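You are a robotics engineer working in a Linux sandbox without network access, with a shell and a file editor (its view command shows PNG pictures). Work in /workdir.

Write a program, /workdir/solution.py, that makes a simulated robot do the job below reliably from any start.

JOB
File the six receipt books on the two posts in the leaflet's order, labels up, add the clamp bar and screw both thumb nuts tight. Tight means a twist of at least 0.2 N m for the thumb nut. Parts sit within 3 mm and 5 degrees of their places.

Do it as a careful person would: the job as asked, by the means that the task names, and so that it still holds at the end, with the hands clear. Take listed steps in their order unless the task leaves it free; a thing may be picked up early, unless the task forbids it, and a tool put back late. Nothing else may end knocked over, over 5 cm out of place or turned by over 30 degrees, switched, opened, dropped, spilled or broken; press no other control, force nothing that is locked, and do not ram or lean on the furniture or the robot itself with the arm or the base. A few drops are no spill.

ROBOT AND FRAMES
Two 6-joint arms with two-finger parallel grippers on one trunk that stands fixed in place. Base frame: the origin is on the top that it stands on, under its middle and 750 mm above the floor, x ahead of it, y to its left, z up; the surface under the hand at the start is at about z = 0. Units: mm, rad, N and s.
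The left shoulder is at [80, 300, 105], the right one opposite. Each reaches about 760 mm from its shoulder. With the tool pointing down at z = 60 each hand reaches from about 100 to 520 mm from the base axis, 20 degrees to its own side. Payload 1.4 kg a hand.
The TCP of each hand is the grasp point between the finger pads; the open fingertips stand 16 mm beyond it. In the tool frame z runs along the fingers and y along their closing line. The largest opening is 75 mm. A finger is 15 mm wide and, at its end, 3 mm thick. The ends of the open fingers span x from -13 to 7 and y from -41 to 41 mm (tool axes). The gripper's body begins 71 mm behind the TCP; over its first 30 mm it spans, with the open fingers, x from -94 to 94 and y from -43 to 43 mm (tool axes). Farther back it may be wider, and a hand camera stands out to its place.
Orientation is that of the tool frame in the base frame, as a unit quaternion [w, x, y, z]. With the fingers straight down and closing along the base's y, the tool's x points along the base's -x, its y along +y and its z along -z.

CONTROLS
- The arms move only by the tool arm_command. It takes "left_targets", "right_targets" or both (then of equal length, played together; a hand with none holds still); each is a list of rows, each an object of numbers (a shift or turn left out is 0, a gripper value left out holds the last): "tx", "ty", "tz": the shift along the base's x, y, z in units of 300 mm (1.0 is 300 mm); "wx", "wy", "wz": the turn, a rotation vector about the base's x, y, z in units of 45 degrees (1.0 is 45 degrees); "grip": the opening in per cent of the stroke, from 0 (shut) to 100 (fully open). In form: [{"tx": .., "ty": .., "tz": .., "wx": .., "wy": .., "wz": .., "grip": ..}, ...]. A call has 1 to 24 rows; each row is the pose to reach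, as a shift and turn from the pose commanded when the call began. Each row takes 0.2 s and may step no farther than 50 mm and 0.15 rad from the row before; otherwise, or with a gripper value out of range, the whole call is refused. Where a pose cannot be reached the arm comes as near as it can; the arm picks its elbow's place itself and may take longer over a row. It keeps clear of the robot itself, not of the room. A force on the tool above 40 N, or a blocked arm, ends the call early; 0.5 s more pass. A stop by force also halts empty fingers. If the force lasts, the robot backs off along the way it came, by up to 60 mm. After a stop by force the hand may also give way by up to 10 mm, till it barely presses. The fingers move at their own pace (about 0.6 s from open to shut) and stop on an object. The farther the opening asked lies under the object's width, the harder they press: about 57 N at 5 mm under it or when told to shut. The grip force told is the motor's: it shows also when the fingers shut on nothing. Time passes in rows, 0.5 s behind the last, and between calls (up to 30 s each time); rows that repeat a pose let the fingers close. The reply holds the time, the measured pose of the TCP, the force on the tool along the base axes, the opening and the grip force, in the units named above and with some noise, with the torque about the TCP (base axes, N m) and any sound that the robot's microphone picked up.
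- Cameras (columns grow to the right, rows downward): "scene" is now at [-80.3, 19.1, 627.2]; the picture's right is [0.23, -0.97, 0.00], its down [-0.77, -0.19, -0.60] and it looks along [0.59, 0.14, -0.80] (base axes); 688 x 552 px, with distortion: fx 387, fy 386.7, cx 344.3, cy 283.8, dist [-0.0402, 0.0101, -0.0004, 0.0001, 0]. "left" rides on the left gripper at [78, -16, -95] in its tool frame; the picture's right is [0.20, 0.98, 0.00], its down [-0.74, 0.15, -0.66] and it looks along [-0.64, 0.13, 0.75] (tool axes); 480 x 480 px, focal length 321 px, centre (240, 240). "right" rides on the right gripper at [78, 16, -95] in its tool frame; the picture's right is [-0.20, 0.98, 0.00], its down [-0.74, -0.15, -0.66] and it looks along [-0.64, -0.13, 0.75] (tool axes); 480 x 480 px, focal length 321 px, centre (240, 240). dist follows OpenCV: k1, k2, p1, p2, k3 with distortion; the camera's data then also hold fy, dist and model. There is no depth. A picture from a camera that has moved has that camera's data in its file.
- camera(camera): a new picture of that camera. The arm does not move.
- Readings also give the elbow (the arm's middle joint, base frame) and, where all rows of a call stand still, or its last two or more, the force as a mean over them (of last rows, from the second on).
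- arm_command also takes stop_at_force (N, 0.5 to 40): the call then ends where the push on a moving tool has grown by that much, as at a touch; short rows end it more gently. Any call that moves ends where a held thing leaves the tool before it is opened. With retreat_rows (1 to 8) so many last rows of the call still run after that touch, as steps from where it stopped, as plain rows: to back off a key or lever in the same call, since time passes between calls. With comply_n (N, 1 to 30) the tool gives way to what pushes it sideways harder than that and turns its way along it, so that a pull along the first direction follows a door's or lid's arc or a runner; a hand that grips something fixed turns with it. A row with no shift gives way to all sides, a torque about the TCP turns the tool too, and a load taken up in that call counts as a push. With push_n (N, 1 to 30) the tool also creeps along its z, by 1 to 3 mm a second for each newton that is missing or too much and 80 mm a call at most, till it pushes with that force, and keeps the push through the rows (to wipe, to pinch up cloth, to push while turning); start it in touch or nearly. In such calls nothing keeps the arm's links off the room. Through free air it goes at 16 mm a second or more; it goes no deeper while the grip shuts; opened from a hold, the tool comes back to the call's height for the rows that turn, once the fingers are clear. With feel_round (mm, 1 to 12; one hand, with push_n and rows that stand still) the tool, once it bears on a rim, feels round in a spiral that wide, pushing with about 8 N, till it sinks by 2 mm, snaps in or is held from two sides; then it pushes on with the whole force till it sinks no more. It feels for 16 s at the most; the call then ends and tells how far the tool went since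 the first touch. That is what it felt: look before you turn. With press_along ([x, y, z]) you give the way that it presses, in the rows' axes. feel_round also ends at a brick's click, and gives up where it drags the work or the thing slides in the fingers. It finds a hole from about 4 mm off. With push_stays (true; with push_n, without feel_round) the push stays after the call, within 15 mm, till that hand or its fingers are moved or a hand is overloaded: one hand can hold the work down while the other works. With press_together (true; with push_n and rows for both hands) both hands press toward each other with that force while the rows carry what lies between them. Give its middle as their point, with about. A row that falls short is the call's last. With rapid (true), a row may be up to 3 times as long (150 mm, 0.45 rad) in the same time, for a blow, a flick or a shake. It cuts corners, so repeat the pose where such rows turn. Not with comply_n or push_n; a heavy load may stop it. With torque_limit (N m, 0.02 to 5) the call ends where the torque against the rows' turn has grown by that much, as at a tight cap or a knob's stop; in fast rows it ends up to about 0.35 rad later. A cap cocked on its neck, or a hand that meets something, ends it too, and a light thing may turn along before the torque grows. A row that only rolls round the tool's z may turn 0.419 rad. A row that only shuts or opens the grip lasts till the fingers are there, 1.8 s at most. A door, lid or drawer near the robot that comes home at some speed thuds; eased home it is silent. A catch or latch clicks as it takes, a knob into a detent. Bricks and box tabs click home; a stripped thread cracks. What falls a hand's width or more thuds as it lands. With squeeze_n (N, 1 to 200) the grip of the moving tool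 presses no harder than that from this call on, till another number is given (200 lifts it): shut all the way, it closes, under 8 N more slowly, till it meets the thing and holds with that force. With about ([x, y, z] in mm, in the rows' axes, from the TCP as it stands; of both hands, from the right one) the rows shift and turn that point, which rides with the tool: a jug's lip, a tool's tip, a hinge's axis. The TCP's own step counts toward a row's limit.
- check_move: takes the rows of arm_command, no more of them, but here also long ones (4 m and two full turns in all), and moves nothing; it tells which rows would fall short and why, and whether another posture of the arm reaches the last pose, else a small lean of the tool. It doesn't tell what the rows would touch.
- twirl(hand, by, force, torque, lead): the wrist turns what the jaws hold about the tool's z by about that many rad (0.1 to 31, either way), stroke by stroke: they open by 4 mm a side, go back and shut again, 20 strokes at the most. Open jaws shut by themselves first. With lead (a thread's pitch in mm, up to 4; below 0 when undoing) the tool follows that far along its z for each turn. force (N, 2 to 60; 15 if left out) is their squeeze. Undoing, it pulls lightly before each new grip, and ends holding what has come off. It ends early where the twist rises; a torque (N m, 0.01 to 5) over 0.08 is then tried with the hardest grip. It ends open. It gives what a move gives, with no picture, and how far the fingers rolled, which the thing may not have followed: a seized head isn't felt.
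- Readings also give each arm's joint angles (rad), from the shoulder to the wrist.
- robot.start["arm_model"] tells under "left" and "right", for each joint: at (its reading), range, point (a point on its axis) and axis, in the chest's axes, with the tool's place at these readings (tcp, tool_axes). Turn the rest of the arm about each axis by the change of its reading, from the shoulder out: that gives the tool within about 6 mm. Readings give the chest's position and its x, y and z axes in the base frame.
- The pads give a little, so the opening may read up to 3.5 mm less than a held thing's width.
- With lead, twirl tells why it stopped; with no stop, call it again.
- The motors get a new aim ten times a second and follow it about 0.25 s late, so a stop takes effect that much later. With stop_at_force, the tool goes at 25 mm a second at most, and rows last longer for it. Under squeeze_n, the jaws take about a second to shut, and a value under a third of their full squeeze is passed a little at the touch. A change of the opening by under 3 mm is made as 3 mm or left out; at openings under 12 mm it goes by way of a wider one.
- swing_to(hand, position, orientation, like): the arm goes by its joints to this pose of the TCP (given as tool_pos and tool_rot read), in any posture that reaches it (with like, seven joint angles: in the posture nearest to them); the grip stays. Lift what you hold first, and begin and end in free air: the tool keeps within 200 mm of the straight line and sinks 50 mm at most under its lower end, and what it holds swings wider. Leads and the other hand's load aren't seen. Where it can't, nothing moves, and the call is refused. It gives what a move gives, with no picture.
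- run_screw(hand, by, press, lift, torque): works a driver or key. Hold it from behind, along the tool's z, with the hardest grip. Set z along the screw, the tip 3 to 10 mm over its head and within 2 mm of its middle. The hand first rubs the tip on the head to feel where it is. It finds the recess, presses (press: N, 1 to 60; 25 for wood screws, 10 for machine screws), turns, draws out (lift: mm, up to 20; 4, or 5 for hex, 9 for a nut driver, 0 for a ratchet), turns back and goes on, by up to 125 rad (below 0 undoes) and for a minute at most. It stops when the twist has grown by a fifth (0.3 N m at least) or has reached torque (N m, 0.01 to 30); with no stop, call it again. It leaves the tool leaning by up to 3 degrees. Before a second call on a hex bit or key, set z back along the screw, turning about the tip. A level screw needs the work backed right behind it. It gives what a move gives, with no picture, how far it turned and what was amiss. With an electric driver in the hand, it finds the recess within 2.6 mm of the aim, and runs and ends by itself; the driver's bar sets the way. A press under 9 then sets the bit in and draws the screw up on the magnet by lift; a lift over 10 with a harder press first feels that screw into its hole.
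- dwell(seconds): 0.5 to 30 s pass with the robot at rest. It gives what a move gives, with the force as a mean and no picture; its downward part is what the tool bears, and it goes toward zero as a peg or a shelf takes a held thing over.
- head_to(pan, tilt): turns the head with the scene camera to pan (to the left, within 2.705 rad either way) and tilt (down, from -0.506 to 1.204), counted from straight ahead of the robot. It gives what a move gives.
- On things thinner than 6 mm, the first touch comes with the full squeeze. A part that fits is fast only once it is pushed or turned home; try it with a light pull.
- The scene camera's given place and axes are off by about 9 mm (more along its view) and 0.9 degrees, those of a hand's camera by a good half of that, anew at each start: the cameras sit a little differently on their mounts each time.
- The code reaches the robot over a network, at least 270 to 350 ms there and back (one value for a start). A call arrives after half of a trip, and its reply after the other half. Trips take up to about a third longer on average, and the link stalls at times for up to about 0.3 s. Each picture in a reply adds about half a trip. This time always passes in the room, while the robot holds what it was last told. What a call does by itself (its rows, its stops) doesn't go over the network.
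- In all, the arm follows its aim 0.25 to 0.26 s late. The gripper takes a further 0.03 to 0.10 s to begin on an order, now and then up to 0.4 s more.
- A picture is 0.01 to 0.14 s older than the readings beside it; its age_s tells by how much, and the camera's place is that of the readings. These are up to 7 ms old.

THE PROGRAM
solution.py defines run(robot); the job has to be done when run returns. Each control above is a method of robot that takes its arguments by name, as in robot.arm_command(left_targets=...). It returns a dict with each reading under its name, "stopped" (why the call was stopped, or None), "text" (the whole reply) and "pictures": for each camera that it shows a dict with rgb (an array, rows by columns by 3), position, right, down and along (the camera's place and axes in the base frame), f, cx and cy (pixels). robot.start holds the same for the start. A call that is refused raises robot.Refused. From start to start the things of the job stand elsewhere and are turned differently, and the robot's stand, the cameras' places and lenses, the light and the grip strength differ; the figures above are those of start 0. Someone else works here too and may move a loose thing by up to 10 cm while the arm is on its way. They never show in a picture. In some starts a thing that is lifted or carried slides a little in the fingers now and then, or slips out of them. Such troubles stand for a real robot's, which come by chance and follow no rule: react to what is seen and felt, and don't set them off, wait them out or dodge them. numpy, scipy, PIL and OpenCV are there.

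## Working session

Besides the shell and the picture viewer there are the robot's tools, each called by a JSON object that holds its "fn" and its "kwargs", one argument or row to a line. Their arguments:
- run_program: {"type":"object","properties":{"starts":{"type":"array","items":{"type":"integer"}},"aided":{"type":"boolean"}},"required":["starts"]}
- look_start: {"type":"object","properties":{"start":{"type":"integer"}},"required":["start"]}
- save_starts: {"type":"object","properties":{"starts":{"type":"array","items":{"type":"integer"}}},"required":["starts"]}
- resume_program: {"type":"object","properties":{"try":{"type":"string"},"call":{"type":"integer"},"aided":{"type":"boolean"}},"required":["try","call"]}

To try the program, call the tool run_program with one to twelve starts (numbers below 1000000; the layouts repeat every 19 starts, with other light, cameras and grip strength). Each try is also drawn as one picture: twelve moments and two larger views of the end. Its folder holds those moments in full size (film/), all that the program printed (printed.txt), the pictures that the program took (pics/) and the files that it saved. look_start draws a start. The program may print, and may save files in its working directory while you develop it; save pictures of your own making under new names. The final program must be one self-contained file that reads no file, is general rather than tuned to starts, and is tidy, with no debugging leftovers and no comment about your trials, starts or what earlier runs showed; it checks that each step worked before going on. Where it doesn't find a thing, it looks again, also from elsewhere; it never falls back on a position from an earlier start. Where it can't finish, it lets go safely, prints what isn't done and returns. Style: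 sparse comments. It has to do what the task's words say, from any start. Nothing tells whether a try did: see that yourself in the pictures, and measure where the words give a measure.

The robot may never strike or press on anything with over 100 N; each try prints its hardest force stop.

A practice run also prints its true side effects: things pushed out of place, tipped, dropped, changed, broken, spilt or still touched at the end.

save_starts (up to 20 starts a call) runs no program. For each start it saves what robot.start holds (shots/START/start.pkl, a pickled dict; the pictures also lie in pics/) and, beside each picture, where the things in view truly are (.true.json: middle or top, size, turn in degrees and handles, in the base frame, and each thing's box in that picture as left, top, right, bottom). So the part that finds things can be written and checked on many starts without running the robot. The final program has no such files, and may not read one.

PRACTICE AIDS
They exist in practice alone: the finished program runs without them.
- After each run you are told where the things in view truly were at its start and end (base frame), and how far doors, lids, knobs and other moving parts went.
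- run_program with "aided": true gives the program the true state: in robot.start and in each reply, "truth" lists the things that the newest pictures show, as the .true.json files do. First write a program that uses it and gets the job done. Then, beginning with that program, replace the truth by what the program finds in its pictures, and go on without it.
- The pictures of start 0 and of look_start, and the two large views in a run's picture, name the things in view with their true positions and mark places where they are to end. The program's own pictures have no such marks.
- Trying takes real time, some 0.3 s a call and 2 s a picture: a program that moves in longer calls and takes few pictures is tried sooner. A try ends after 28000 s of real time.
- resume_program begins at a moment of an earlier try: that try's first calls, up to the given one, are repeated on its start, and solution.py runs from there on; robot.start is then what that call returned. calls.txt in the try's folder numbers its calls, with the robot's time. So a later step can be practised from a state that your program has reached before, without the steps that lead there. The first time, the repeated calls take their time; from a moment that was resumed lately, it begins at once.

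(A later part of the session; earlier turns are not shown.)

{"fn": "run_program", "kwargs": {
  "starts": [228,229,230,232,234,235,237,239,240,241,244,246],
  "aided": true
}}

```text
start 228: the program ran to its end; ended at 547 s after 278 calls; force stops 0; side effects: none; picture: runs/026_start228/film.png
truly, at the start (base frame, mm): post file base middle [280.0, 114.0, 51.0], turned -8.0 degrees; january receipt book middle [274.0, -149.0, 14.0], turned -95.0 degrees; february receipt book middle [367.0, 340.0, 14.0], turned -94.0 degrees; march receipt book middle [175.0, 306.0, 14.0], turned 102.0 degrees; april receipt book middle [190.0, -138.0, 14.0], turned -98.0 degrees; may receipt book middle [283.0, 343.0, 14.0], turned -89.0 degrees; june receipt book middle [357.0, -159.0, 14.0], turned -99.0 degrees; clamp bar middle [452.0, 255.0, 17.0], turned -69.0 degrees; thumb nut middle [337.0, -266.0, 10.0], turned -176.0 degrees; thumb nut middle [435.0, -197.0, 16.0], turned -151.0 degrees; left receipt board middle [301.0, 343.0, 4.0], turned -92.0 degrees; ballpoint pen middle [271.0, -320.0, 4.0], turned -172.0 degrees; right receipt board middle [292.0, -151.0, 4.0], turned -97.0 degrees; tape roll middle [655.0, 385.0, 24.0], turned 180.0 degrees; file cover middle [519.0, -591.0, 44.0], turned to -0.0 degrees (shut 0.0, open 178.0); lever arch file middle [520.0, -590.0, 23.0], turned 138.0 degrees
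truly, at the end (base frame, mm): post file base middle [280.0, 114.0, 51.0], turned -8.0 degrees; january receipt book middle [274.0, -149.0, 14.0], turned -95.0 degrees; february receipt book middle [339.0, -6.0, 6.0], turned 0.0 degrees; march receipt book middle [175.0, 306.0, 14.0], turned 102.0 degrees; april receipt book middle [190.0, -138.0, 14.0], turned -98.0 degrees; may receipt book middle [283.0, 343.0, 14.0], turned -89.0 degrees; june receipt book middle [357.0, -159.0, 14.0], turned -99.0 degrees; clamp bar middle [158.0, 16.0, 10.0], turned 30.0 degrees; thumb nut middle [221.0, 1.0, 8.0], turned -67.0 degrees; thumb nut middle [420.0, -204.0, 16.0], turned -161.0 degrees; ballpoint pen middle [271.0, -320.0, 4.0], turned -172.0 degrees; left receipt board middle [301.0, 343.0, 4.0], turned -92.0 degrees; file cover middle [426.0, -666.0, 119.0], turned to -0.0 degrees (shut 0.0, open 178.0); lever arch file middle [425.0, -665.0, 83.0], turned -144.0 degrees; file cover middle [519.0, -591.0, 44.0], turned to -0.0 degrees (shut 0.0, open 178.0); right receipt board middle [292.0, -151.0, 4.0], turned -97.0 degrees
truly, parts that move: file cover turns from 0 (shut) to 178 (open) degrees: -0 at the start, -0 to -0 on the way, -0 at the end; file cover turns from 0 (shut) to 178 (open) degrees: -0 at the start, -0 to -0 on the way, -0 at the end; file cover turns from 0 (shut) to 178 (open) degrees: -0 at the start, -0 to -0 on the way, -0 at the end

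start 229: the program ran to its end; ended at 619 s after 278 calls; force stops 0; side effects: none; picture: runs/026_start229/film.png
truly, at the start (base frame, mm): post file base middle [391.0, 91.0, 51.0], turned -32.0 degrees; january receipt book middle [331.0, -220.0, 14.0], turned -85.0 degrees; february receipt book middle [426.0, 300.0, 14.0], turned -92.0 degrees; march receipt book middle [213.0, 385.0, 14.0], turned -138.0 degrees; april receipt book middle [246.0, -224.0, 14.0], turned -88.0 degrees; may receipt book middle [342.0, 300.0, 14.0], turned -87.0 degrees; june receipt book middle [414.0, -215.0, 14.0], turned -89.0 degrees; clamp bar middle [508.0, 277.0, 18.0], turned -93.0 degrees; thumb nut middle [502.0, -291.0, 16.0], turned -28.0 degrees; thumb nut middle [419.0, -108.0, 10.0], turned 125.0 degrees; left receipt board middle [360.0, 300.0, 4.0], turned -90.0 degrees; right receipt board middle [349.0, -219.0, 4.0], turned -87.0 degrees; ballpoint pen middle [321.0, -370.0, 4.0], turned -172.0 degrees; tape roll middle [705.0, 335.0, 24.0], turned 180.0 degrees; file cover middle [569.0, -641.0, 44.0], turned to -0.0 degrees (shut 0.0, open 178.0); lever arch file middle [570.0, -640.0, 23.0], turned 138.0 degrees
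truly, at the end (base frame, mm): post file base middle [391.0, 91.0, 51.0], turned -32.0 degrees; january receipt book middle [331.0, -220.0, 14.0], turned -85.0 degrees; february receipt book middle [199.0, 158.0, 6.0], turned 0.0 degrees; march receipt book middle [213.0, 385.0, 14.0], turned -138.0 degrees; april receipt book middle [246.0, -224.0, 14.0], turned -88.0 degrees; may receipt book middle [342.0, 300.0, 14.0], turned -87.0 degrees; june receipt book middle [414.0, -216.0, 14.0], turned -89.0 degrees; clamp bar middle [181.0, 43.0, 10.0], turned -90.0 degrees; thumb nut middle [215.0, -4.0, 8.0], turned 48.0 degrees; thumb nut middle [423.0, -130.0, 20.0], turned -179.0 degrees; ballpoint pen middle [321.0, -370.0, 4.0], turned -172.0 degrees; left receipt board middle [360.0, 300.0, 4.0], turned -90.0 degrees; right receipt board middle [349.0, -219.0, 4.0], turned -87.0 degrees; file cover middle [476.0, -716.0, 119.0], turned to -0.0 degrees (shut 0.0, open 178.0); lever arch file middle [475.0, -715.0, 83.0], turned -144.0 degrees; visitor chair middle [90.0, -316.0, -359.0], turned 90.0 degrees
truly, parts that move: file cover turns from 0 (shut) to 178 (open) degrees: -0 at the start, -0 to -0 on the way, -0 at the end; file cover turns from 0 (shut) to 178 (open) degrees: -0 at the start, -0 to -0 on the way, -0 at the end; file cover turns from 0 (shut) to 178 (open) degrees: -0 at the start, -0 to -0 on the way, -0 at the end

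start 230: the program ran to its end; ended at 613 s after 281 calls; force stops 0; side effects: none; picture: runs/026_start230/film.png
truly, at the start (base frame, mm): post file base middle [354.0, 143.0, 51.0], turned 164.0 degrees; january receipt book middle [327.0, -161.0, 14.0], turned -93.0 degrees; february receipt book middle [361.0, 340.0, 14.0], turned -89.0 degrees; march receipt book middle [167.0, 286.0, 14.0], turned 104.0 degrees; april receipt book middle [242.0, -153.0, 14.0], turned -96.0 degrees; may receipt book middle [277.0, 336.0, 14.0], turned -84.0 degrees; june receipt book middle [408.0, -262.0, 14.0], turned -92.0 degrees; clamp bar middle [455.0, 309.0, 16.0], turned 79.0 degrees; thumb nut middle [467.0, -75.0, 16.0], turned 42.0 degrees; thumb nut middle [468.0, -224.0, 16.0], turned 162.0 degrees; left receipt board middle [296.0, 337.0, 4.0], turned -87.0 degrees; ballpoint pen middle [271.0, -320.0, 4.0], turned -172.0 degrees; right receipt board middle [344.0, -162.0, 4.0], turned -95.0 degrees; tape roll middle [655.0, 385.0, 24.0], turned 180.0 degrees; file cover middle [519.0, -591.0, 44.0], turned to -0.0 degrees (shut 0.0, open 178.0); lever arch file middle [520.0, -590.0, 23.0], turned 138.0 degrees
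truly, at the end (base frame, mm): post file base middle [354.0, 143.0, 51.0], turned 164.0 degrees; january receipt book middle [327.0, -161.0, 14.0], turned -93.0 degrees; february receipt book middle [341.0, 43.0, 6.0], turned 150.0 degrees; march receipt book middle [167.0, 286.0, 14.0], turned 104.0 degrees; april receipt book middle [242.0, -153.0, 14.0], turned -96.0 degrees; may receipt book middle [277.0, 336.0, 14.0], turned -84.0 degrees; june receipt book middle [408.0, -262.0, 14.0], turned -92.0 degrees; clamp bar middle [179.0, -22.0, 10.0], turned 30.0 degrees; thumb nut middle [197.0, 38.0, 8.0], turned 9.0 degrees; thumb nut middle [267.0, 5.0, 8.0], turned 157.0 degrees; ballpoint pen middle [271.0, -320.0, 4.0], turned -172.0 degrees; left receipt board middle [295.0, 337.0, 4.0], turned -87.0 degrees; file cover middle [426.0, -666.0, 119.0], turned to -0.0 degrees (shut 0.0, open 178.0); lever arch file middle [425.0, -665.0, 83.0], turned -144.0 degrees; file cover middle [519.0, -591.0, 44.0], turned to -0.0 degrees (shut 0.0, open 178.0); lever arch file middle [520.0, -590.0, 23.0], turned 138.0 degrees
truly, parts that move: file cover turns from 0 (shut) to 178 (open) degrees: -0 at the start, -0 to -0 on the way, -0 at the end; file cover turns from 0 (shut) to 178 (open) degrees: -0 at the start, -0 to -0 on the way, -0 at the end; file cover turns from 0 (shut) to 178 (open) degrees: -0 at the start, -0 to -0 on the way, -0 at the end

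start 232: the program ran to its end; ended at 989 s after 468 calls; force stops 0; side effects: none; picture: runs/026_start232/film.png
truly, at the start (base frame, mm): post file base middle [333.0, -30.0, 51.0], turned -112.0 degrees; january receipt book middle [307.0, -274.0, 14.0], turned -90.0 degrees; february receipt book middle [362.0, 253.0, 14.0], turned -96.0 degrees; march receipt book middle [169.0, 231.0, 14.0], turned 93.0 degrees; april receipt book middle [222.0, -271.0, 14.0], turned -93.0 degrees; may receipt book middle [278.0, 259.0, 14.0], turned -91.0 degrees; june receipt book middle [390.0, -277.0, 14.0], turned -94.0 degrees; clamp bar middle [457.0, 264.0, 17.0], turned 40.0 degrees; thumb nut middle [462.0, -172.0, 11.0], turned 173.0 degrees; thumb nut middle [457.0, -267.0, 16.0], turned -175.0 degrees; right receipt board middle [324.0, -274.0, 4.0], turned -92.0 degrees; left receipt board middle [296.0, 258.0, 4.0], turned -94.0 degrees; ballpoint pen middle [271.0, -420.0, 4.0], turned -172.0 degrees; tape roll middle [655.0, 285.0, 24.0], turned 180.0 degrees; receipt file leaflet middle [645.0, 8.0, 133.0], turned -88.0 degrees; label packet middle [795.0, -320.0, 2.0], turned -166.0 degrees
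truly, at the end (base frame, mm): post file base middle [334.0, -31.0, 51.0], turned -112.0 degrees; january receipt book middle [307.0, -274.0, 14.0], turned -90.0 degrees; february receipt book middle [362.0, 253.0, 14.0], turned -96.0 degrees; march receipt book middle [169.0, 231.0, 14.0], turned 93.0 degrees; april receipt book middle [222.0, -271.0, 14.0], turned -93.0 degrees; may receipt book middle [278.0, 259.0, 14.0], turned -91.0 degrees; june receipt book middle [390.0, -277.0, 14.0], turned -94.0 degrees; clamp bar middle [287.0, 113.0, 10.0], turned 6.0 degrees; thumb nut middle [241.0, -59.0, 8.0], turned 173.0 degrees; thumb nut middle [200.0, -41.0, 8.0], turned -55.0 degrees; ballpoint pen middle [271.0, -420.0, 4.0], turned -172.0 degrees; left receipt board middle [296.0, 258.0, 4.0], turned -94.0 degrees; right receipt board middle [324.0, -274.0, 4.0], turned -92.0 degrees; file cover middle [426.0, -766.0, 119.0], turned to -0.0 degrees (shut 0.0, open 178.0); lever arch file middle [425.0, -765.0, 83.0], turned -144.0 degrees; file cover middle [519.0, -691.0, 44.0], turned to -0.0 degrees (shut 0.0, open 178.0)
truly, parts that move: file cover turns from 0 (shut) to 178 (open) degrees: -0 at the start, -0 to -0 on the way, -0 at the end; file cover turns from 0 (shut) to 178 (open) degrees: -0 at the start, -0 to -0 on the way, -0 at the end; file cover turns from 0 (shut) to 178 (open) degrees: -0 at the start, -0 to -0 on the way, -0 at the end

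start 234: the program ran to its end; ended at 642 s after 323 calls; force stops 0; side effects: none; picture: runs/026_start234/film.png
truly, at the start (base frame, mm): post file base middle [448.0, -25.0, 51.0], turned 19.0 degrees; january receipt book middle [339.0, -310.0, 14.0], turned -79.0 degrees; february receipt book middle [416.0, 187.0, 14.0], turned -94.0 degrees; march receipt book middle [256.0, 232.0, 14.0], turned 92.0 degrees; april receipt book middle [256.0, -324.0, 14.0], turned -82.0 degrees; may receipt book middle [332.0, 190.0, 14.0], turned -89.0 degrees; june receipt book middle [421.0, -297.0, 14.0], turned -83.0 degrees; clamp bar middle [481.0, 184.0, 18.0], turned -92.0 degrees; thumb nut middle [511.0, -276.0, 11.0], turned -3.0 degrees; thumb nut middle [515.0, -241.0, 8.0], turned 155.0 degrees; right receipt board middle [357.0, -307.0, 4.0], turned -81.0 degrees; left receipt board middle [351.0, 189.0, 4.0], turned -92.0 degrees; ballpoint pen middle [321.0, -470.0, 4.0], turned -172.0 degrees; tape roll middle [705.0, 235.0, 24.0], turned 180.0 degrees; receipt file leaflet middle [690.0, -38.0, 133.0], turned -91.0 degrees
truly, at the end (base frame, mm): post file base middle [448.0, -25.0, 51.0], turned 19.0 degrees; january receipt book middle [341.0, -310.0, 14.0], turned -79.0 degrees; february receipt book middle [179.0, -141.0, 6.0], turned -31.0 degrees; march receipt book middle [256.0, 232.0, 14.0], turned 92.0 degrees; april receipt book middle [257.0, -323.0, 14.0], turned -82.0 degrees; may receipt book middle [332.0, 190.0, 14.0], turned -89.0 degrees; june receipt book middle [423.0, -297.0, 14.0], turned -83.0 degrees; clamp bar middle [278.0, -97.0, 10.0], turned 180.0 degrees; thumb nut middle [321.0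, -157.0, 8.0], turned -22.0 degrees; thumb nut middle [240.0, -59.0, 8.0], turned 69.0 degrees; ballpoint pen middle [321.0, -470.0, 4.0], turned -172.0 degrees; right receipt board middle [358.0, -308.0, 4.0], turned -81.0 degrees; left receipt board middle [351.0, 189.0, 4.0], turned -92.0 degrees; visitor chair middle [90.0, -416.0, -359.0], turned 90.0 degrees

start 235: the program ran to its end; ended at 643 s after 305 calls; force stops 0; side effects: none; picture: runs/026_start235/film.png
truly, at the start (base frame, mm): post file base middle [438.0, -21.0, 51.0], turned 176.0 degrees; january receipt book middle [362.0, -282.0, 14.0], turned -94.0 degrees; february receipt book middle [411.0, 181.0, 14.0], turned -113.0 degrees; march receipt book middle [254.0, 242.0, 14.0], turned -110.0 degrees; april receipt book middle [277.0, -272.0, 14.0], turned -97.0 degrees; may receipt book middle [332.0, 211.0, 14.0], turned -108.0 degrees; june receipt book middle [444.0, -291.0, 14.0], turned -98.0 degrees; clamp bar middle [513.0, 130.0, 8.0], turned -109.0 degrees; thumb nut middle [511.0, -263.0, 16.0], turned -96.0 degrees; thumb nut middle [503.0, -332.0, 16.0], turned -96.0 degrees; right receipt board middle [379.0, -284.0, 4.0], turned -96.0 degrees; left receipt board middle [349.0, 205.0, 4.0], turned -111.0 degrees; ballpoint pen middle [321.0, -470.0, 4.0], turned -172.0 degrees; tape roll middle [705.0, 235.0, 24.0], turned 180.0 degrees; receipt file leaflet middle [740.0, -45.0, 133.0], turned -90.0 degrees
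truly, at the end (base frame, mm): post file base middle [438.0, -21.0, 51.0], turned 176.0 degrees; january receipt book middle [362.0, -282.0, 14.0], turned -94.0 degrees; february receipt book middle [138.0, 1.0, 6.0], turned -91.0 degrees; march receipt book middle [254.0, 242.0, 14.0], turned -110.0 degrees; april receipt book middle [277.0, -272.0, 14.0], turned -97.0 degrees; may receipt book middle [332.0, 211.0, 14.0], turned -108.0 degrees; june receipt book middle [444.0, -291.0, 14.0], turned -98.0 degrees; clamp bar middle [201.0, -99.0, 10.0], turned 90.0 degrees; thumb nut middle [218.0, 1.0, 8.0], turned -103.0 degrees; thumb nut middle [240.0, -63.0, 8.0], turned -98.0 degrees; ballpoint pen middle [321.0, -470.0, 4.0], turned -172.0 degrees; right receipt board middle [379.0, -284.0, 4.0], turned -96.0 degrees; left receipt board middle [349.0, 205.0, 4.0], turned -111.0 degrees; visitor chair middle [90.0, -416.0, -359.0], turned 90.0 degrees
truly, parts that move: file cover turns from 0 (shut) to 178 (open) degrees: -0 at the start, -0 to -0 on the way, -0 at the end

start 237: the program ran to its end; ended at 935 s after 449 calls; force stops 1, the hardest at 40 N; side effects: rf february is still touched; picture: runs/026_start237/film.png
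truly, at the start (base frame, mm): post file base middle [318.0, 107.0, 51.0], turned -3.0 degrees; january receipt book middle [310.0, -156.0, 14.0], turned -79.0 degrees; february receipt book middle [355.0, 367.0, 14.0], turned 101.0 degrees; march receipt book middle [160.0, 254.0, 14.0], turned -88.0 degrees; april receipt book middle [226.0, -169.0, 14.0], turned -82.0 degrees; may receipt book middle [237.0, 317.0, 14.0], turned 95.0 degrees; june receipt book middle [392.0, -144.0, 14.0], turned -83.0 degrees; clamp bar middle [440.0, 350.0, 18.0], turned -90.0 degrees; thumb nut middle [445.0, -275.0, 8.0], turned 33.0 degrees; thumb nut middle [463.0, -97.0, 16.0], turned 84.0 degrees; left receipt board middle [310.0, 350.0, 4.0], turned -90.0 degrees; ballpoint pen middle [271.0, -320.0, 4.0], turned -172.0 degrees; right receipt board middle [327.0, -154.0, 4.0], turned -81.0 degrees; tape roll middle [655.0, 385.0, 24.0], turned 180.0 degrees; receipt file leaflet middle [633.0, 108.0, 133.0], turned -88.0 degrees; file cover middle [519.0, -591.0, 44.0], turned to -0.0 degrees (shut 0.0, open 178.0)
truly, at the end (base frame, mm): post file base middle [318.0, 107.0, 51.0], turned -3.0 degrees; january receipt book middle [310.0, -156.0, 14.0], turned -79.0 degrees; february receipt book middle [140.0, 504.0, 137.0], turned 68.0 degrees; march receipt book middle [160.0, 254.0, 14.0], turned -88.0 degrees; april receipt book middle [226.0, -169.0, 14.0], turned -82.0 degrees; may receipt book middle [237.0, 317.0, 14.0], turned 95.0 degrees; june receipt book middle [392.0, -144.0, 14.0], turned -83.0 degrees; clamp bar middle [177.0, 54.0, 8.0], turned 177.0 degrees; thumb nut middle [216.0, 1.0, 8.0], turned 24.0 degrees; thumb nut middle [339.0,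 202.0, 8.0], turned 35.0 degrees; ballpoint pen middle [271.0, -320.0, 4.0], turned -172.0 degrees; left receipt board middle [310.0, 350.0, 4.0], turned -90.0 degrees; file cover middle [426.0, -666.0, 119.0], turned to -0.0 degrees (shut 0.0, open 178.0); lever arch file middle [425.0, -665.0, 83.0], turned -144.0 degrees; file cover middle [519.0, -591.0, 44.0], turned to -0.0 degrees (shut 0.0, open 178.0); lever arch file middle [520.0, -590.0, 23.0], turned 138.0 degrees
truly, parts that move: file cover turns from 0 (shut) to 178 (open) degrees: -0 at the start, -0 to -0 on the way, -0 at the end; file cover turns from 0 (shut) to 178 (open) degrees: -0 at the start, -0 to -0 on the way, -0 at the end; file cover turns from 0 (shut) to 178 (open) degrees: -0 at the start, -0 to -0 on the way, -0 at the end

start 239: the program ran to its end; ended at 715 s after 365 calls; force stops 0; side effects: rf february is still touched; picture: runs/026_start239/film.png
truly, at the start (base frame, mm): post file base middle [383.0, 172.0, 51.0], turned -91.0 degrees; january receipt book middle [309.0, -111.0, 14.0], turned -89.0 degrees; february receipt book middle [414.0, 401.0, 14.0], turned -89.0 degrees; march receipt book middle [211.0, 343.0, 14.0], turned 178.0 degrees; april receipt book middle [224.0, -110.0, 14.0], turned -92.0 degrees; may receipt book middle [495.0, 384.0, 14.0], turned -92.0 degrees; june receipt book middle [392.0, -112.0, 14.0], turned -93.0 degrees; clamp bar middle [371.0, 278.0, 8.0], turned -1.0 degrees; thumb nut middle [455.0, -189.0, 16.0], turned 88.0 degrees; thumb nut middle [463.0, -85.0, 16.0], turned 103.0 degrees; ballpoint pen middle [321.0, -270.0, 4.0], turned -172.0 degrees; left receipt board middle [348.0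, 398.0, 4.0], turned -87.0 degrees; right receipt board middle [327.0, -112.0, 4.0], turned -91.0 degrees; file cover middle [569.0, -541.0, 44.0], turned to -0.0 degrees (shut 0.0, open 178.0); lever arch file middle [570.0, -540.0, 23.0], turned 138.0 degrees; file cover middle [476.0, -616.0, 119.0], turned to -0.0 degrees (shut 0.0, open 178.0)
truly, at the end (base frame, mm): post file base middle [383.0, 172.0, 51.0], turned -91.0 degrees; january receipt book middle [309.0, -111.0, 14.0], turned -89.0 degrees; february receipt book middle [136.0, 498.0, 134.0], turned -112.0 degrees; march receipt book middle [211.0, 343.0, 14.0], turned 178.0 degrees; april receipt book middle [224.0, -110.0, 14.0], turned -92.0 degrees; may receipt book middle [495.0, 384.0, 14.0], turned -92.0 degrees; june receipt book middle [392.0, -112.0, 14.0], turned -93.0 degrees; clamp bar middle [278.0, 200.0, 10.0], turned -60.0 degrees; thumb nut middle [280.0, 99.0, 8.0], turned 123.0 degrees; thumb nut middle [199.0, 40.0, 8.0], turned 112.0 degrees; left receipt board middle [348.0, 398.0, 4.0], turned -87.0 degrees; ballpoint pen middle [321.0, -270.0, 4.0], turned -172.0 degrees; file cover middle [476.0, -616.0, 119.0], turned to -0.0 degrees (shut 0.0, open 178.0); lever arch file middle [475.0, -615.0, 83.0], turned -144.0 degrees; file cover middle [569.0, -541.0, 44.0], turned to -0.0 degrees (shut 0.0, open 178.0); lever arch file middle [570.0, -540.0, 23.0], turned 138.0 degrees
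truly, parts that move: file cover turns from 0 (shut) to 178 (open) degrees: -0 at the start, -0 to -0 on the way, -0 at the end; file cover turns from 0 (shut) to 178 (open) degrees: -0 at the start, -0 to -0 on the way, -0 at the end; file cover turns from 0 (shut) to 178 (open) degrees: -0 at the start, -0 to -0 on the way, -0 at the end

start 240: the program ran to its end; ended at 869 s after 445 calls; force stops 0; side effects: none; picture: runs/026_start240/film.png
truly, at the start (base frame, mm): post file base middle [386.0, 102.0, 51.0], turned 5.0 degrees; january receipt book middle [343.0, -220.0, 14.0], turned -88.0 degrees; february receipt book middle [400.0, 308.0, 14.0], turned -97.0 degrees; march receipt book middle [209.0, 290.0, 14.0], turned 108.0 degrees; april receipt book middle [258.0, -220.0, 14.0], turned -91.0 degrees; may receipt book middle [316.0, 315.0, 14.0], turned -92.0 degrees; june receipt book middle [426.0, -220.0, 14.0], turned -92.0 degrees; clamp bar middle [491.0, 278.0, 15.0], turned -86.0 degrees; thumb nut middle [491.0, -319.0, 16.0], turned 117.0 degrees; thumb nut middle [412.0, -328.0, 9.0], turned -119.0 degrees; left receipt board middle [335.0, 314.0, 4.0], turned -95.0 degrees; right receipt board middle [360.0, -220.0, 4.0], turned -90.0 degrees; ballpoint pen middle [321.0, -370.0, 4.0], turned -172.0 degrees; tape roll middle [705.0, 335.0, 24.0], turned 180.0 degrees; file cover middle [569.0, -641.0, 44.0], turned to -0.0 degrees (shut 0.0, open 178.0); lever arch file middle [570.0, -640.0, 23.0], turned 138.0 degrees
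truly, at the end (base frame, mm): post file base middle [386.0, 102.0, 51.0], turned 5.0 degrees; january receipt book middle [343.0, -220.0, 14.0], turned -88.0 degrees; february receipt book middle [179.0, -64.0, 6.0], turned 0.0 degrees; march receipt book middle [209.0, 290.0, 14.0], turned 108.0 degrees; april receipt book middle [258.0, -220.0, 14.0], turned -91.0 degrees; may receipt book middle [316.0, 315.0, 14.0], turned -92.0 degrees; june receipt book middle [456.0, -224.0, 14.0], turned -83.0 degrees; clamp bar middle [284.0, 98.0, 10.0], turned -84.0 degrees; thumb nut middle [494.0, -345.0, 8.0], turned -111.0 degrees; thumb nut middle [221.0, 2.0, 8.0], turned -45.0 degrees; ballpoint pen middle [321.0, -370.0, 4.0], turned -172.0 degrees; left receipt board middle [335.0, 314.0, 4.0], turned -95.0 degrees; right receipt board middle [360.0, -220.0, 4.0], turned -90.0 degrees; file cover middle [476.0, -717.0, 119.0], turned to -0.0 degrees (shut 0.0, open 178.0); lever arch file middle [475.0, -715.0, 83.0], turned -144.0 degrees; visitor chair middle [90.0, -316.0, -359.0], turned 90.0 degrees
truly, parts that move: file cover turns from 0 (shut) to 178 (open) degrees: -0 at the start, -0 to -0 on the way, -0 at the end; file cover turns from 0 (shut) to 178 (open) degrees: -0 at the start, -0 to -0 on the way, -0 at the end; file cover turns from 0 (shut) to 178 (open) degrees: -0 at the start, -0 to -0 on the way, -0 at the end; file cover turns from 0 (shut) to 178 (open) degrees: -0 at the start, -0 to -0 on the way, -0 at the end

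start 241: the program ran to its end; ended at 681 s after 336 calls; force stops 0; side effects: none; picture: runs/026_start241/film.png
truly, at the start (base frame, mm): post file base middle [411.0, -81.0, 51.0], turned -79.0 degrees; january receipt book middle [315.0, -323.0, 14.0], turned -81.0 degrees; february receipt book middle [486.0, 215.0, 14.0], turned -169.0 degrees; march receipt book middle [212.0, 232.0, 14.0], turned -67.0 degrees; april receipt book middle [231.0, -333.0, 14.0], turned -84.0 degrees; may receipt book middle [322.0, 207.0, 14.0], turned -87.0 degrees; june receipt book middle [398.0, -313.0, 14.0], turned -85.0 degrees; clamp bar middle [499.0, 102.0, 16.0], turned -78.0 degrees; thumb nut middle [457.0, -234.0, 16.0], turned 32.0 degrees; thumb nut middle [489.0, -382.0, 16.0], turned -71.0 degrees; right receipt board middle [332.0, -321.0, 4.0], turned -83.0 degrees; left receipt board middle [340.0, 207.0, 4.0], turned -90.0 degrees; ballpoint pen middle [321.0, -470.0, 4.0], turned -172.0 degrees; tape roll middle [705.0, 235.0, 24.0], turned 180.0 degrees; receipt file leaflet middle [740.0, -45.0, 133.0], turned -90.0 degrees
truly, at the end (base frame, mm): post file base middle [411.0, -81.0, 51.0], turned -79.0 degrees; january receipt book middle [315.0, -323.0, 14.0], turned -81.0 degrees; february receipt book middle [198.0, 62.0, 6.0], turned -180.0 degrees; march receipt book middle [212.0, 232.0, 14.0], turned -67.0 degrees; april receipt book middle [231.0, -333.0, 14.0], turned -84.0 degrees; may receipt book middle [322.0, 207.0, 14.0], turned -87.0 degrees; june receipt book middle [398.0, -313.0, 14.0], turned -85.0 degrees; clamp bar middle [176.0, -21.0, 10.0], turned 30.0 degrees; thumb nut middle [300.0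, -121.0, 8.0], turned 24.0 degrees; thumb nut middle [240.0, -59.0, 8.0], turned -47.0 degrees; ballpoint pen middle [321.0, -470.0, 4.0], turned -172.0 degrees; right receipt board middle [332.0, -321.0, 4.0], turned -83.0 degrees; left receipt board middle [340.0, 207.0, 4.0], turned -90.0 degrees; visitor chair middle [90.0, -416.0, -359.0], turned 90.0 degrees
truly, parts that move: file cover turns from 0 (shut) to 178 (open) degrees: -0 at the start, -0 to -0 on the way, -0 at the end; file cover turns from 0 (shut) to 178 (open) degrees: -0 at the start, -0 to -0 on the way, -0 at the end; file cover turns from 0 (shut) to 178 (open) degrees: -0 at the start, -0 to -0 on the way, -0 at the end

start 244: the program ran to its end; ended at 567 s after 287 calls; force stops 0; side effects: none; picture: runs/026_start244/film.png
truly, at the start (base frame, mm): post file base middle [362.0, -75.0, 51.0], turned -73.0 degrees; january receipt book middle [343.0, -320.0, 14.0], turned -88.0 degrees; february receipt book middle [429.0, 198.0, 14.0], turned -86.0 degrees; march receipt book middle [199.0, 257.0, 13.0], turned -61.0 degrees; april receipt book middle [258.0, -320.0, 14.0], turned -91.0 degrees; may receipt book middle [346.0, 190.0, 14.0], turned -81.0 degrees; june receipt book middle [426.0, -320.0, 14.0], turned -92.0 degrees; clamp bar middle [524.0, 151.0, 16.0], turned -95.0 degrees; thumb nut middle [518.0, -252.0, 9.0], turned -15.0 degrees; thumb nut middle [421.0, -427.0, 11.0], turned 173.0 degrees; right receipt board middle [360.0, -320.0, 4.0], turned -90.0 degrees; left receipt board middle [364.0, 192.0, 4.0], turned -84.0 degrees; ballpoint pen middle [321.0, -470.0, 4.0], turned -172.0 degrees; tape roll middle [705.0, 235.0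, 24.0], turned 180.0 degrees; receipt file leaflet middle [740.0, -45.0, 133.0], turned -90.0 degrees
truly, at the end (base frame, mm): post file base middle [362.0, -75.0, 51.0], turned -73.0 degrees; january receipt book middle [343.0, -320.0, 14.0], turned -88.0 degrees; february receipt book middle [162.0, 56.0, 6.0], turned -90.0 degrees; march receipt book middle [199.0, 257.0, 13.0], turned -61.0 degrees; april receipt book middle [258.0, -320.0, 14.0], turned -91.0 degrees; may receipt book middle [346.0, 190.0, 14.0], turned -81.0 degrees; june receipt book middle [426.0, -319.0, 14.0], turned -92.0 degrees; clamp bar middle [242.0, -60.0, 10.0], turned -29.0 degrees; thumb nut middle [482.0, -256.0, 16.0], turned -153.0 degrees; thumb nut middle [222.0, -1.0, 8.0], turned -43.0 degrees; ballpoint pen middle [321.0, -470.0, 4.0], turned -172.0 degrees; right receipt board middle [360.0, -320.0, 4.0], turned -90.0 degrees; left receipt board middle [364.0, 192.0, 4.0], turned -84.0 degrees; visitor chair middle [90.0, -416.0, -359.0], turned 90.0 degrees
truly, parts that move: file cover turns from 0 (shut) to 178 (open) degrees: -0 at the start, -0 to -0 on the way, -0 at the end; file cover turns from 0 (shut) to 178 (open) degrees: -0 at the start, -0 to -0 on the way, -0 at the end; file cover turns from 0 (shut) to 178 (open) degrees: -0 at the start, -0 to -0 on the way, -0 at the end

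start 246: the program ran to its end; ended at 714 s after 343 calls; force stops 0; side effects: none; picture: runs/026_start246/film.png
truly, at the start (base frame, mm): post file base middle [409.0, 187.0, 51.0], turned 160.0 degrees; january receipt book middle [308.0, -117.0, 14.0], turned -91.0 degrees; february receipt book middle [455.0, 401.0, 14.0], turned -101.0 degrees; march receipt book middle [249.0, 451.0, 14.0], turned -43.0 degrees; april receipt book middle [224.0, -112.0, 14.0], turned -94.0 degrees; may receipt book middle [372.0, 415.0, 14.0], turned -96.0 degrees; june receipt book middle [448.0, -120.0, 14.0], turned 42.0 degrees; clamp bar middle [518.0, 391.0, 18.0], turned -99.0 degrees; thumb nut middle [516.0, -223.0, 8.0], turned -32.0 degrees; thumb nut middle [479.0, -11.0, 8.0], turned -130.0 degrees; ballpoint pen middle [321.0, -270.0, 4.0], turned -172.0 degrees; left receipt board middle [390.0, 412.0, 4.0], turned -99.0 degrees; right receipt board middle [326.0, -118.0, 4.0], turned -93.0 degrees; file cover middle [569.0, -541.0, 44.0], turned to -0.0 degrees (shut 0.0, open 178.0); lever arch file middle [570.0, -540.0, 23.0], turned 138.0 degrees; file cover middle [476.0, -616.0, 119.0], turned to -0.0 degrees (shut 0.0, open 178.0)
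truly, at the end (base frame, mm): post file base middle [409.0, 187.0, 51.0], turned 160.0 degrees; january receipt book middle [309.0, -117.0, 14.0], turned -91.0 degrees; february receipt book middle [361.0, 43.0, 6.0], turned 178.0 degrees; march receipt book middle [249.0, 451.0, 14.0], turned -43.0 degrees; april receipt book middle [224.0, -112.0, 14.0], turned -94.0 degrees; may receipt book middle [372.0, 415.0, 14.0], turned -96.0 degrees; june receipt book middle [449.0, -119.0, 14.0], turned 42.0 degrees; clamp bar middle [199.0, 21.0, 10.0], turned 179.0 degrees; thumb nut middle [241.0, 61.0, 8.0], turned -148.0 degrees; thumb nut middle [301.0, 121.0, 8.0], turned 5.0 degrees; left receipt board middle [390.0, 412.0, 4.0], turned -99.0 degrees; ballpoint pen middle [321.0, -270.0, 4.0], turned -172.0 degrees; file cover middle [474.0, -618.0, 119.0], turned to -0.0 degrees (shut 0.0, open 178.0); lever arch file middle [473.0, -617.0, 83.0], turned -143.0 degrees
truly, parts that move: file cover turns from 0 (shut) to 178 (open) degrees: -0 at the start, -0 to -0 on the way, -0 at the end; file cover turns from 0 (shut) to 178 (open) degrees: -0 at the start, -0 to -0 on the way, -0 at the end; file cover turns from 0 (shut) to 178 (open) degrees: -0 at the start, -0 to -0 on the way, -0 at the end; file cover turns from 0 (shut) to 178 (open) degrees: -0 at the start, -0 to -0 on the way, -0 at the end
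```

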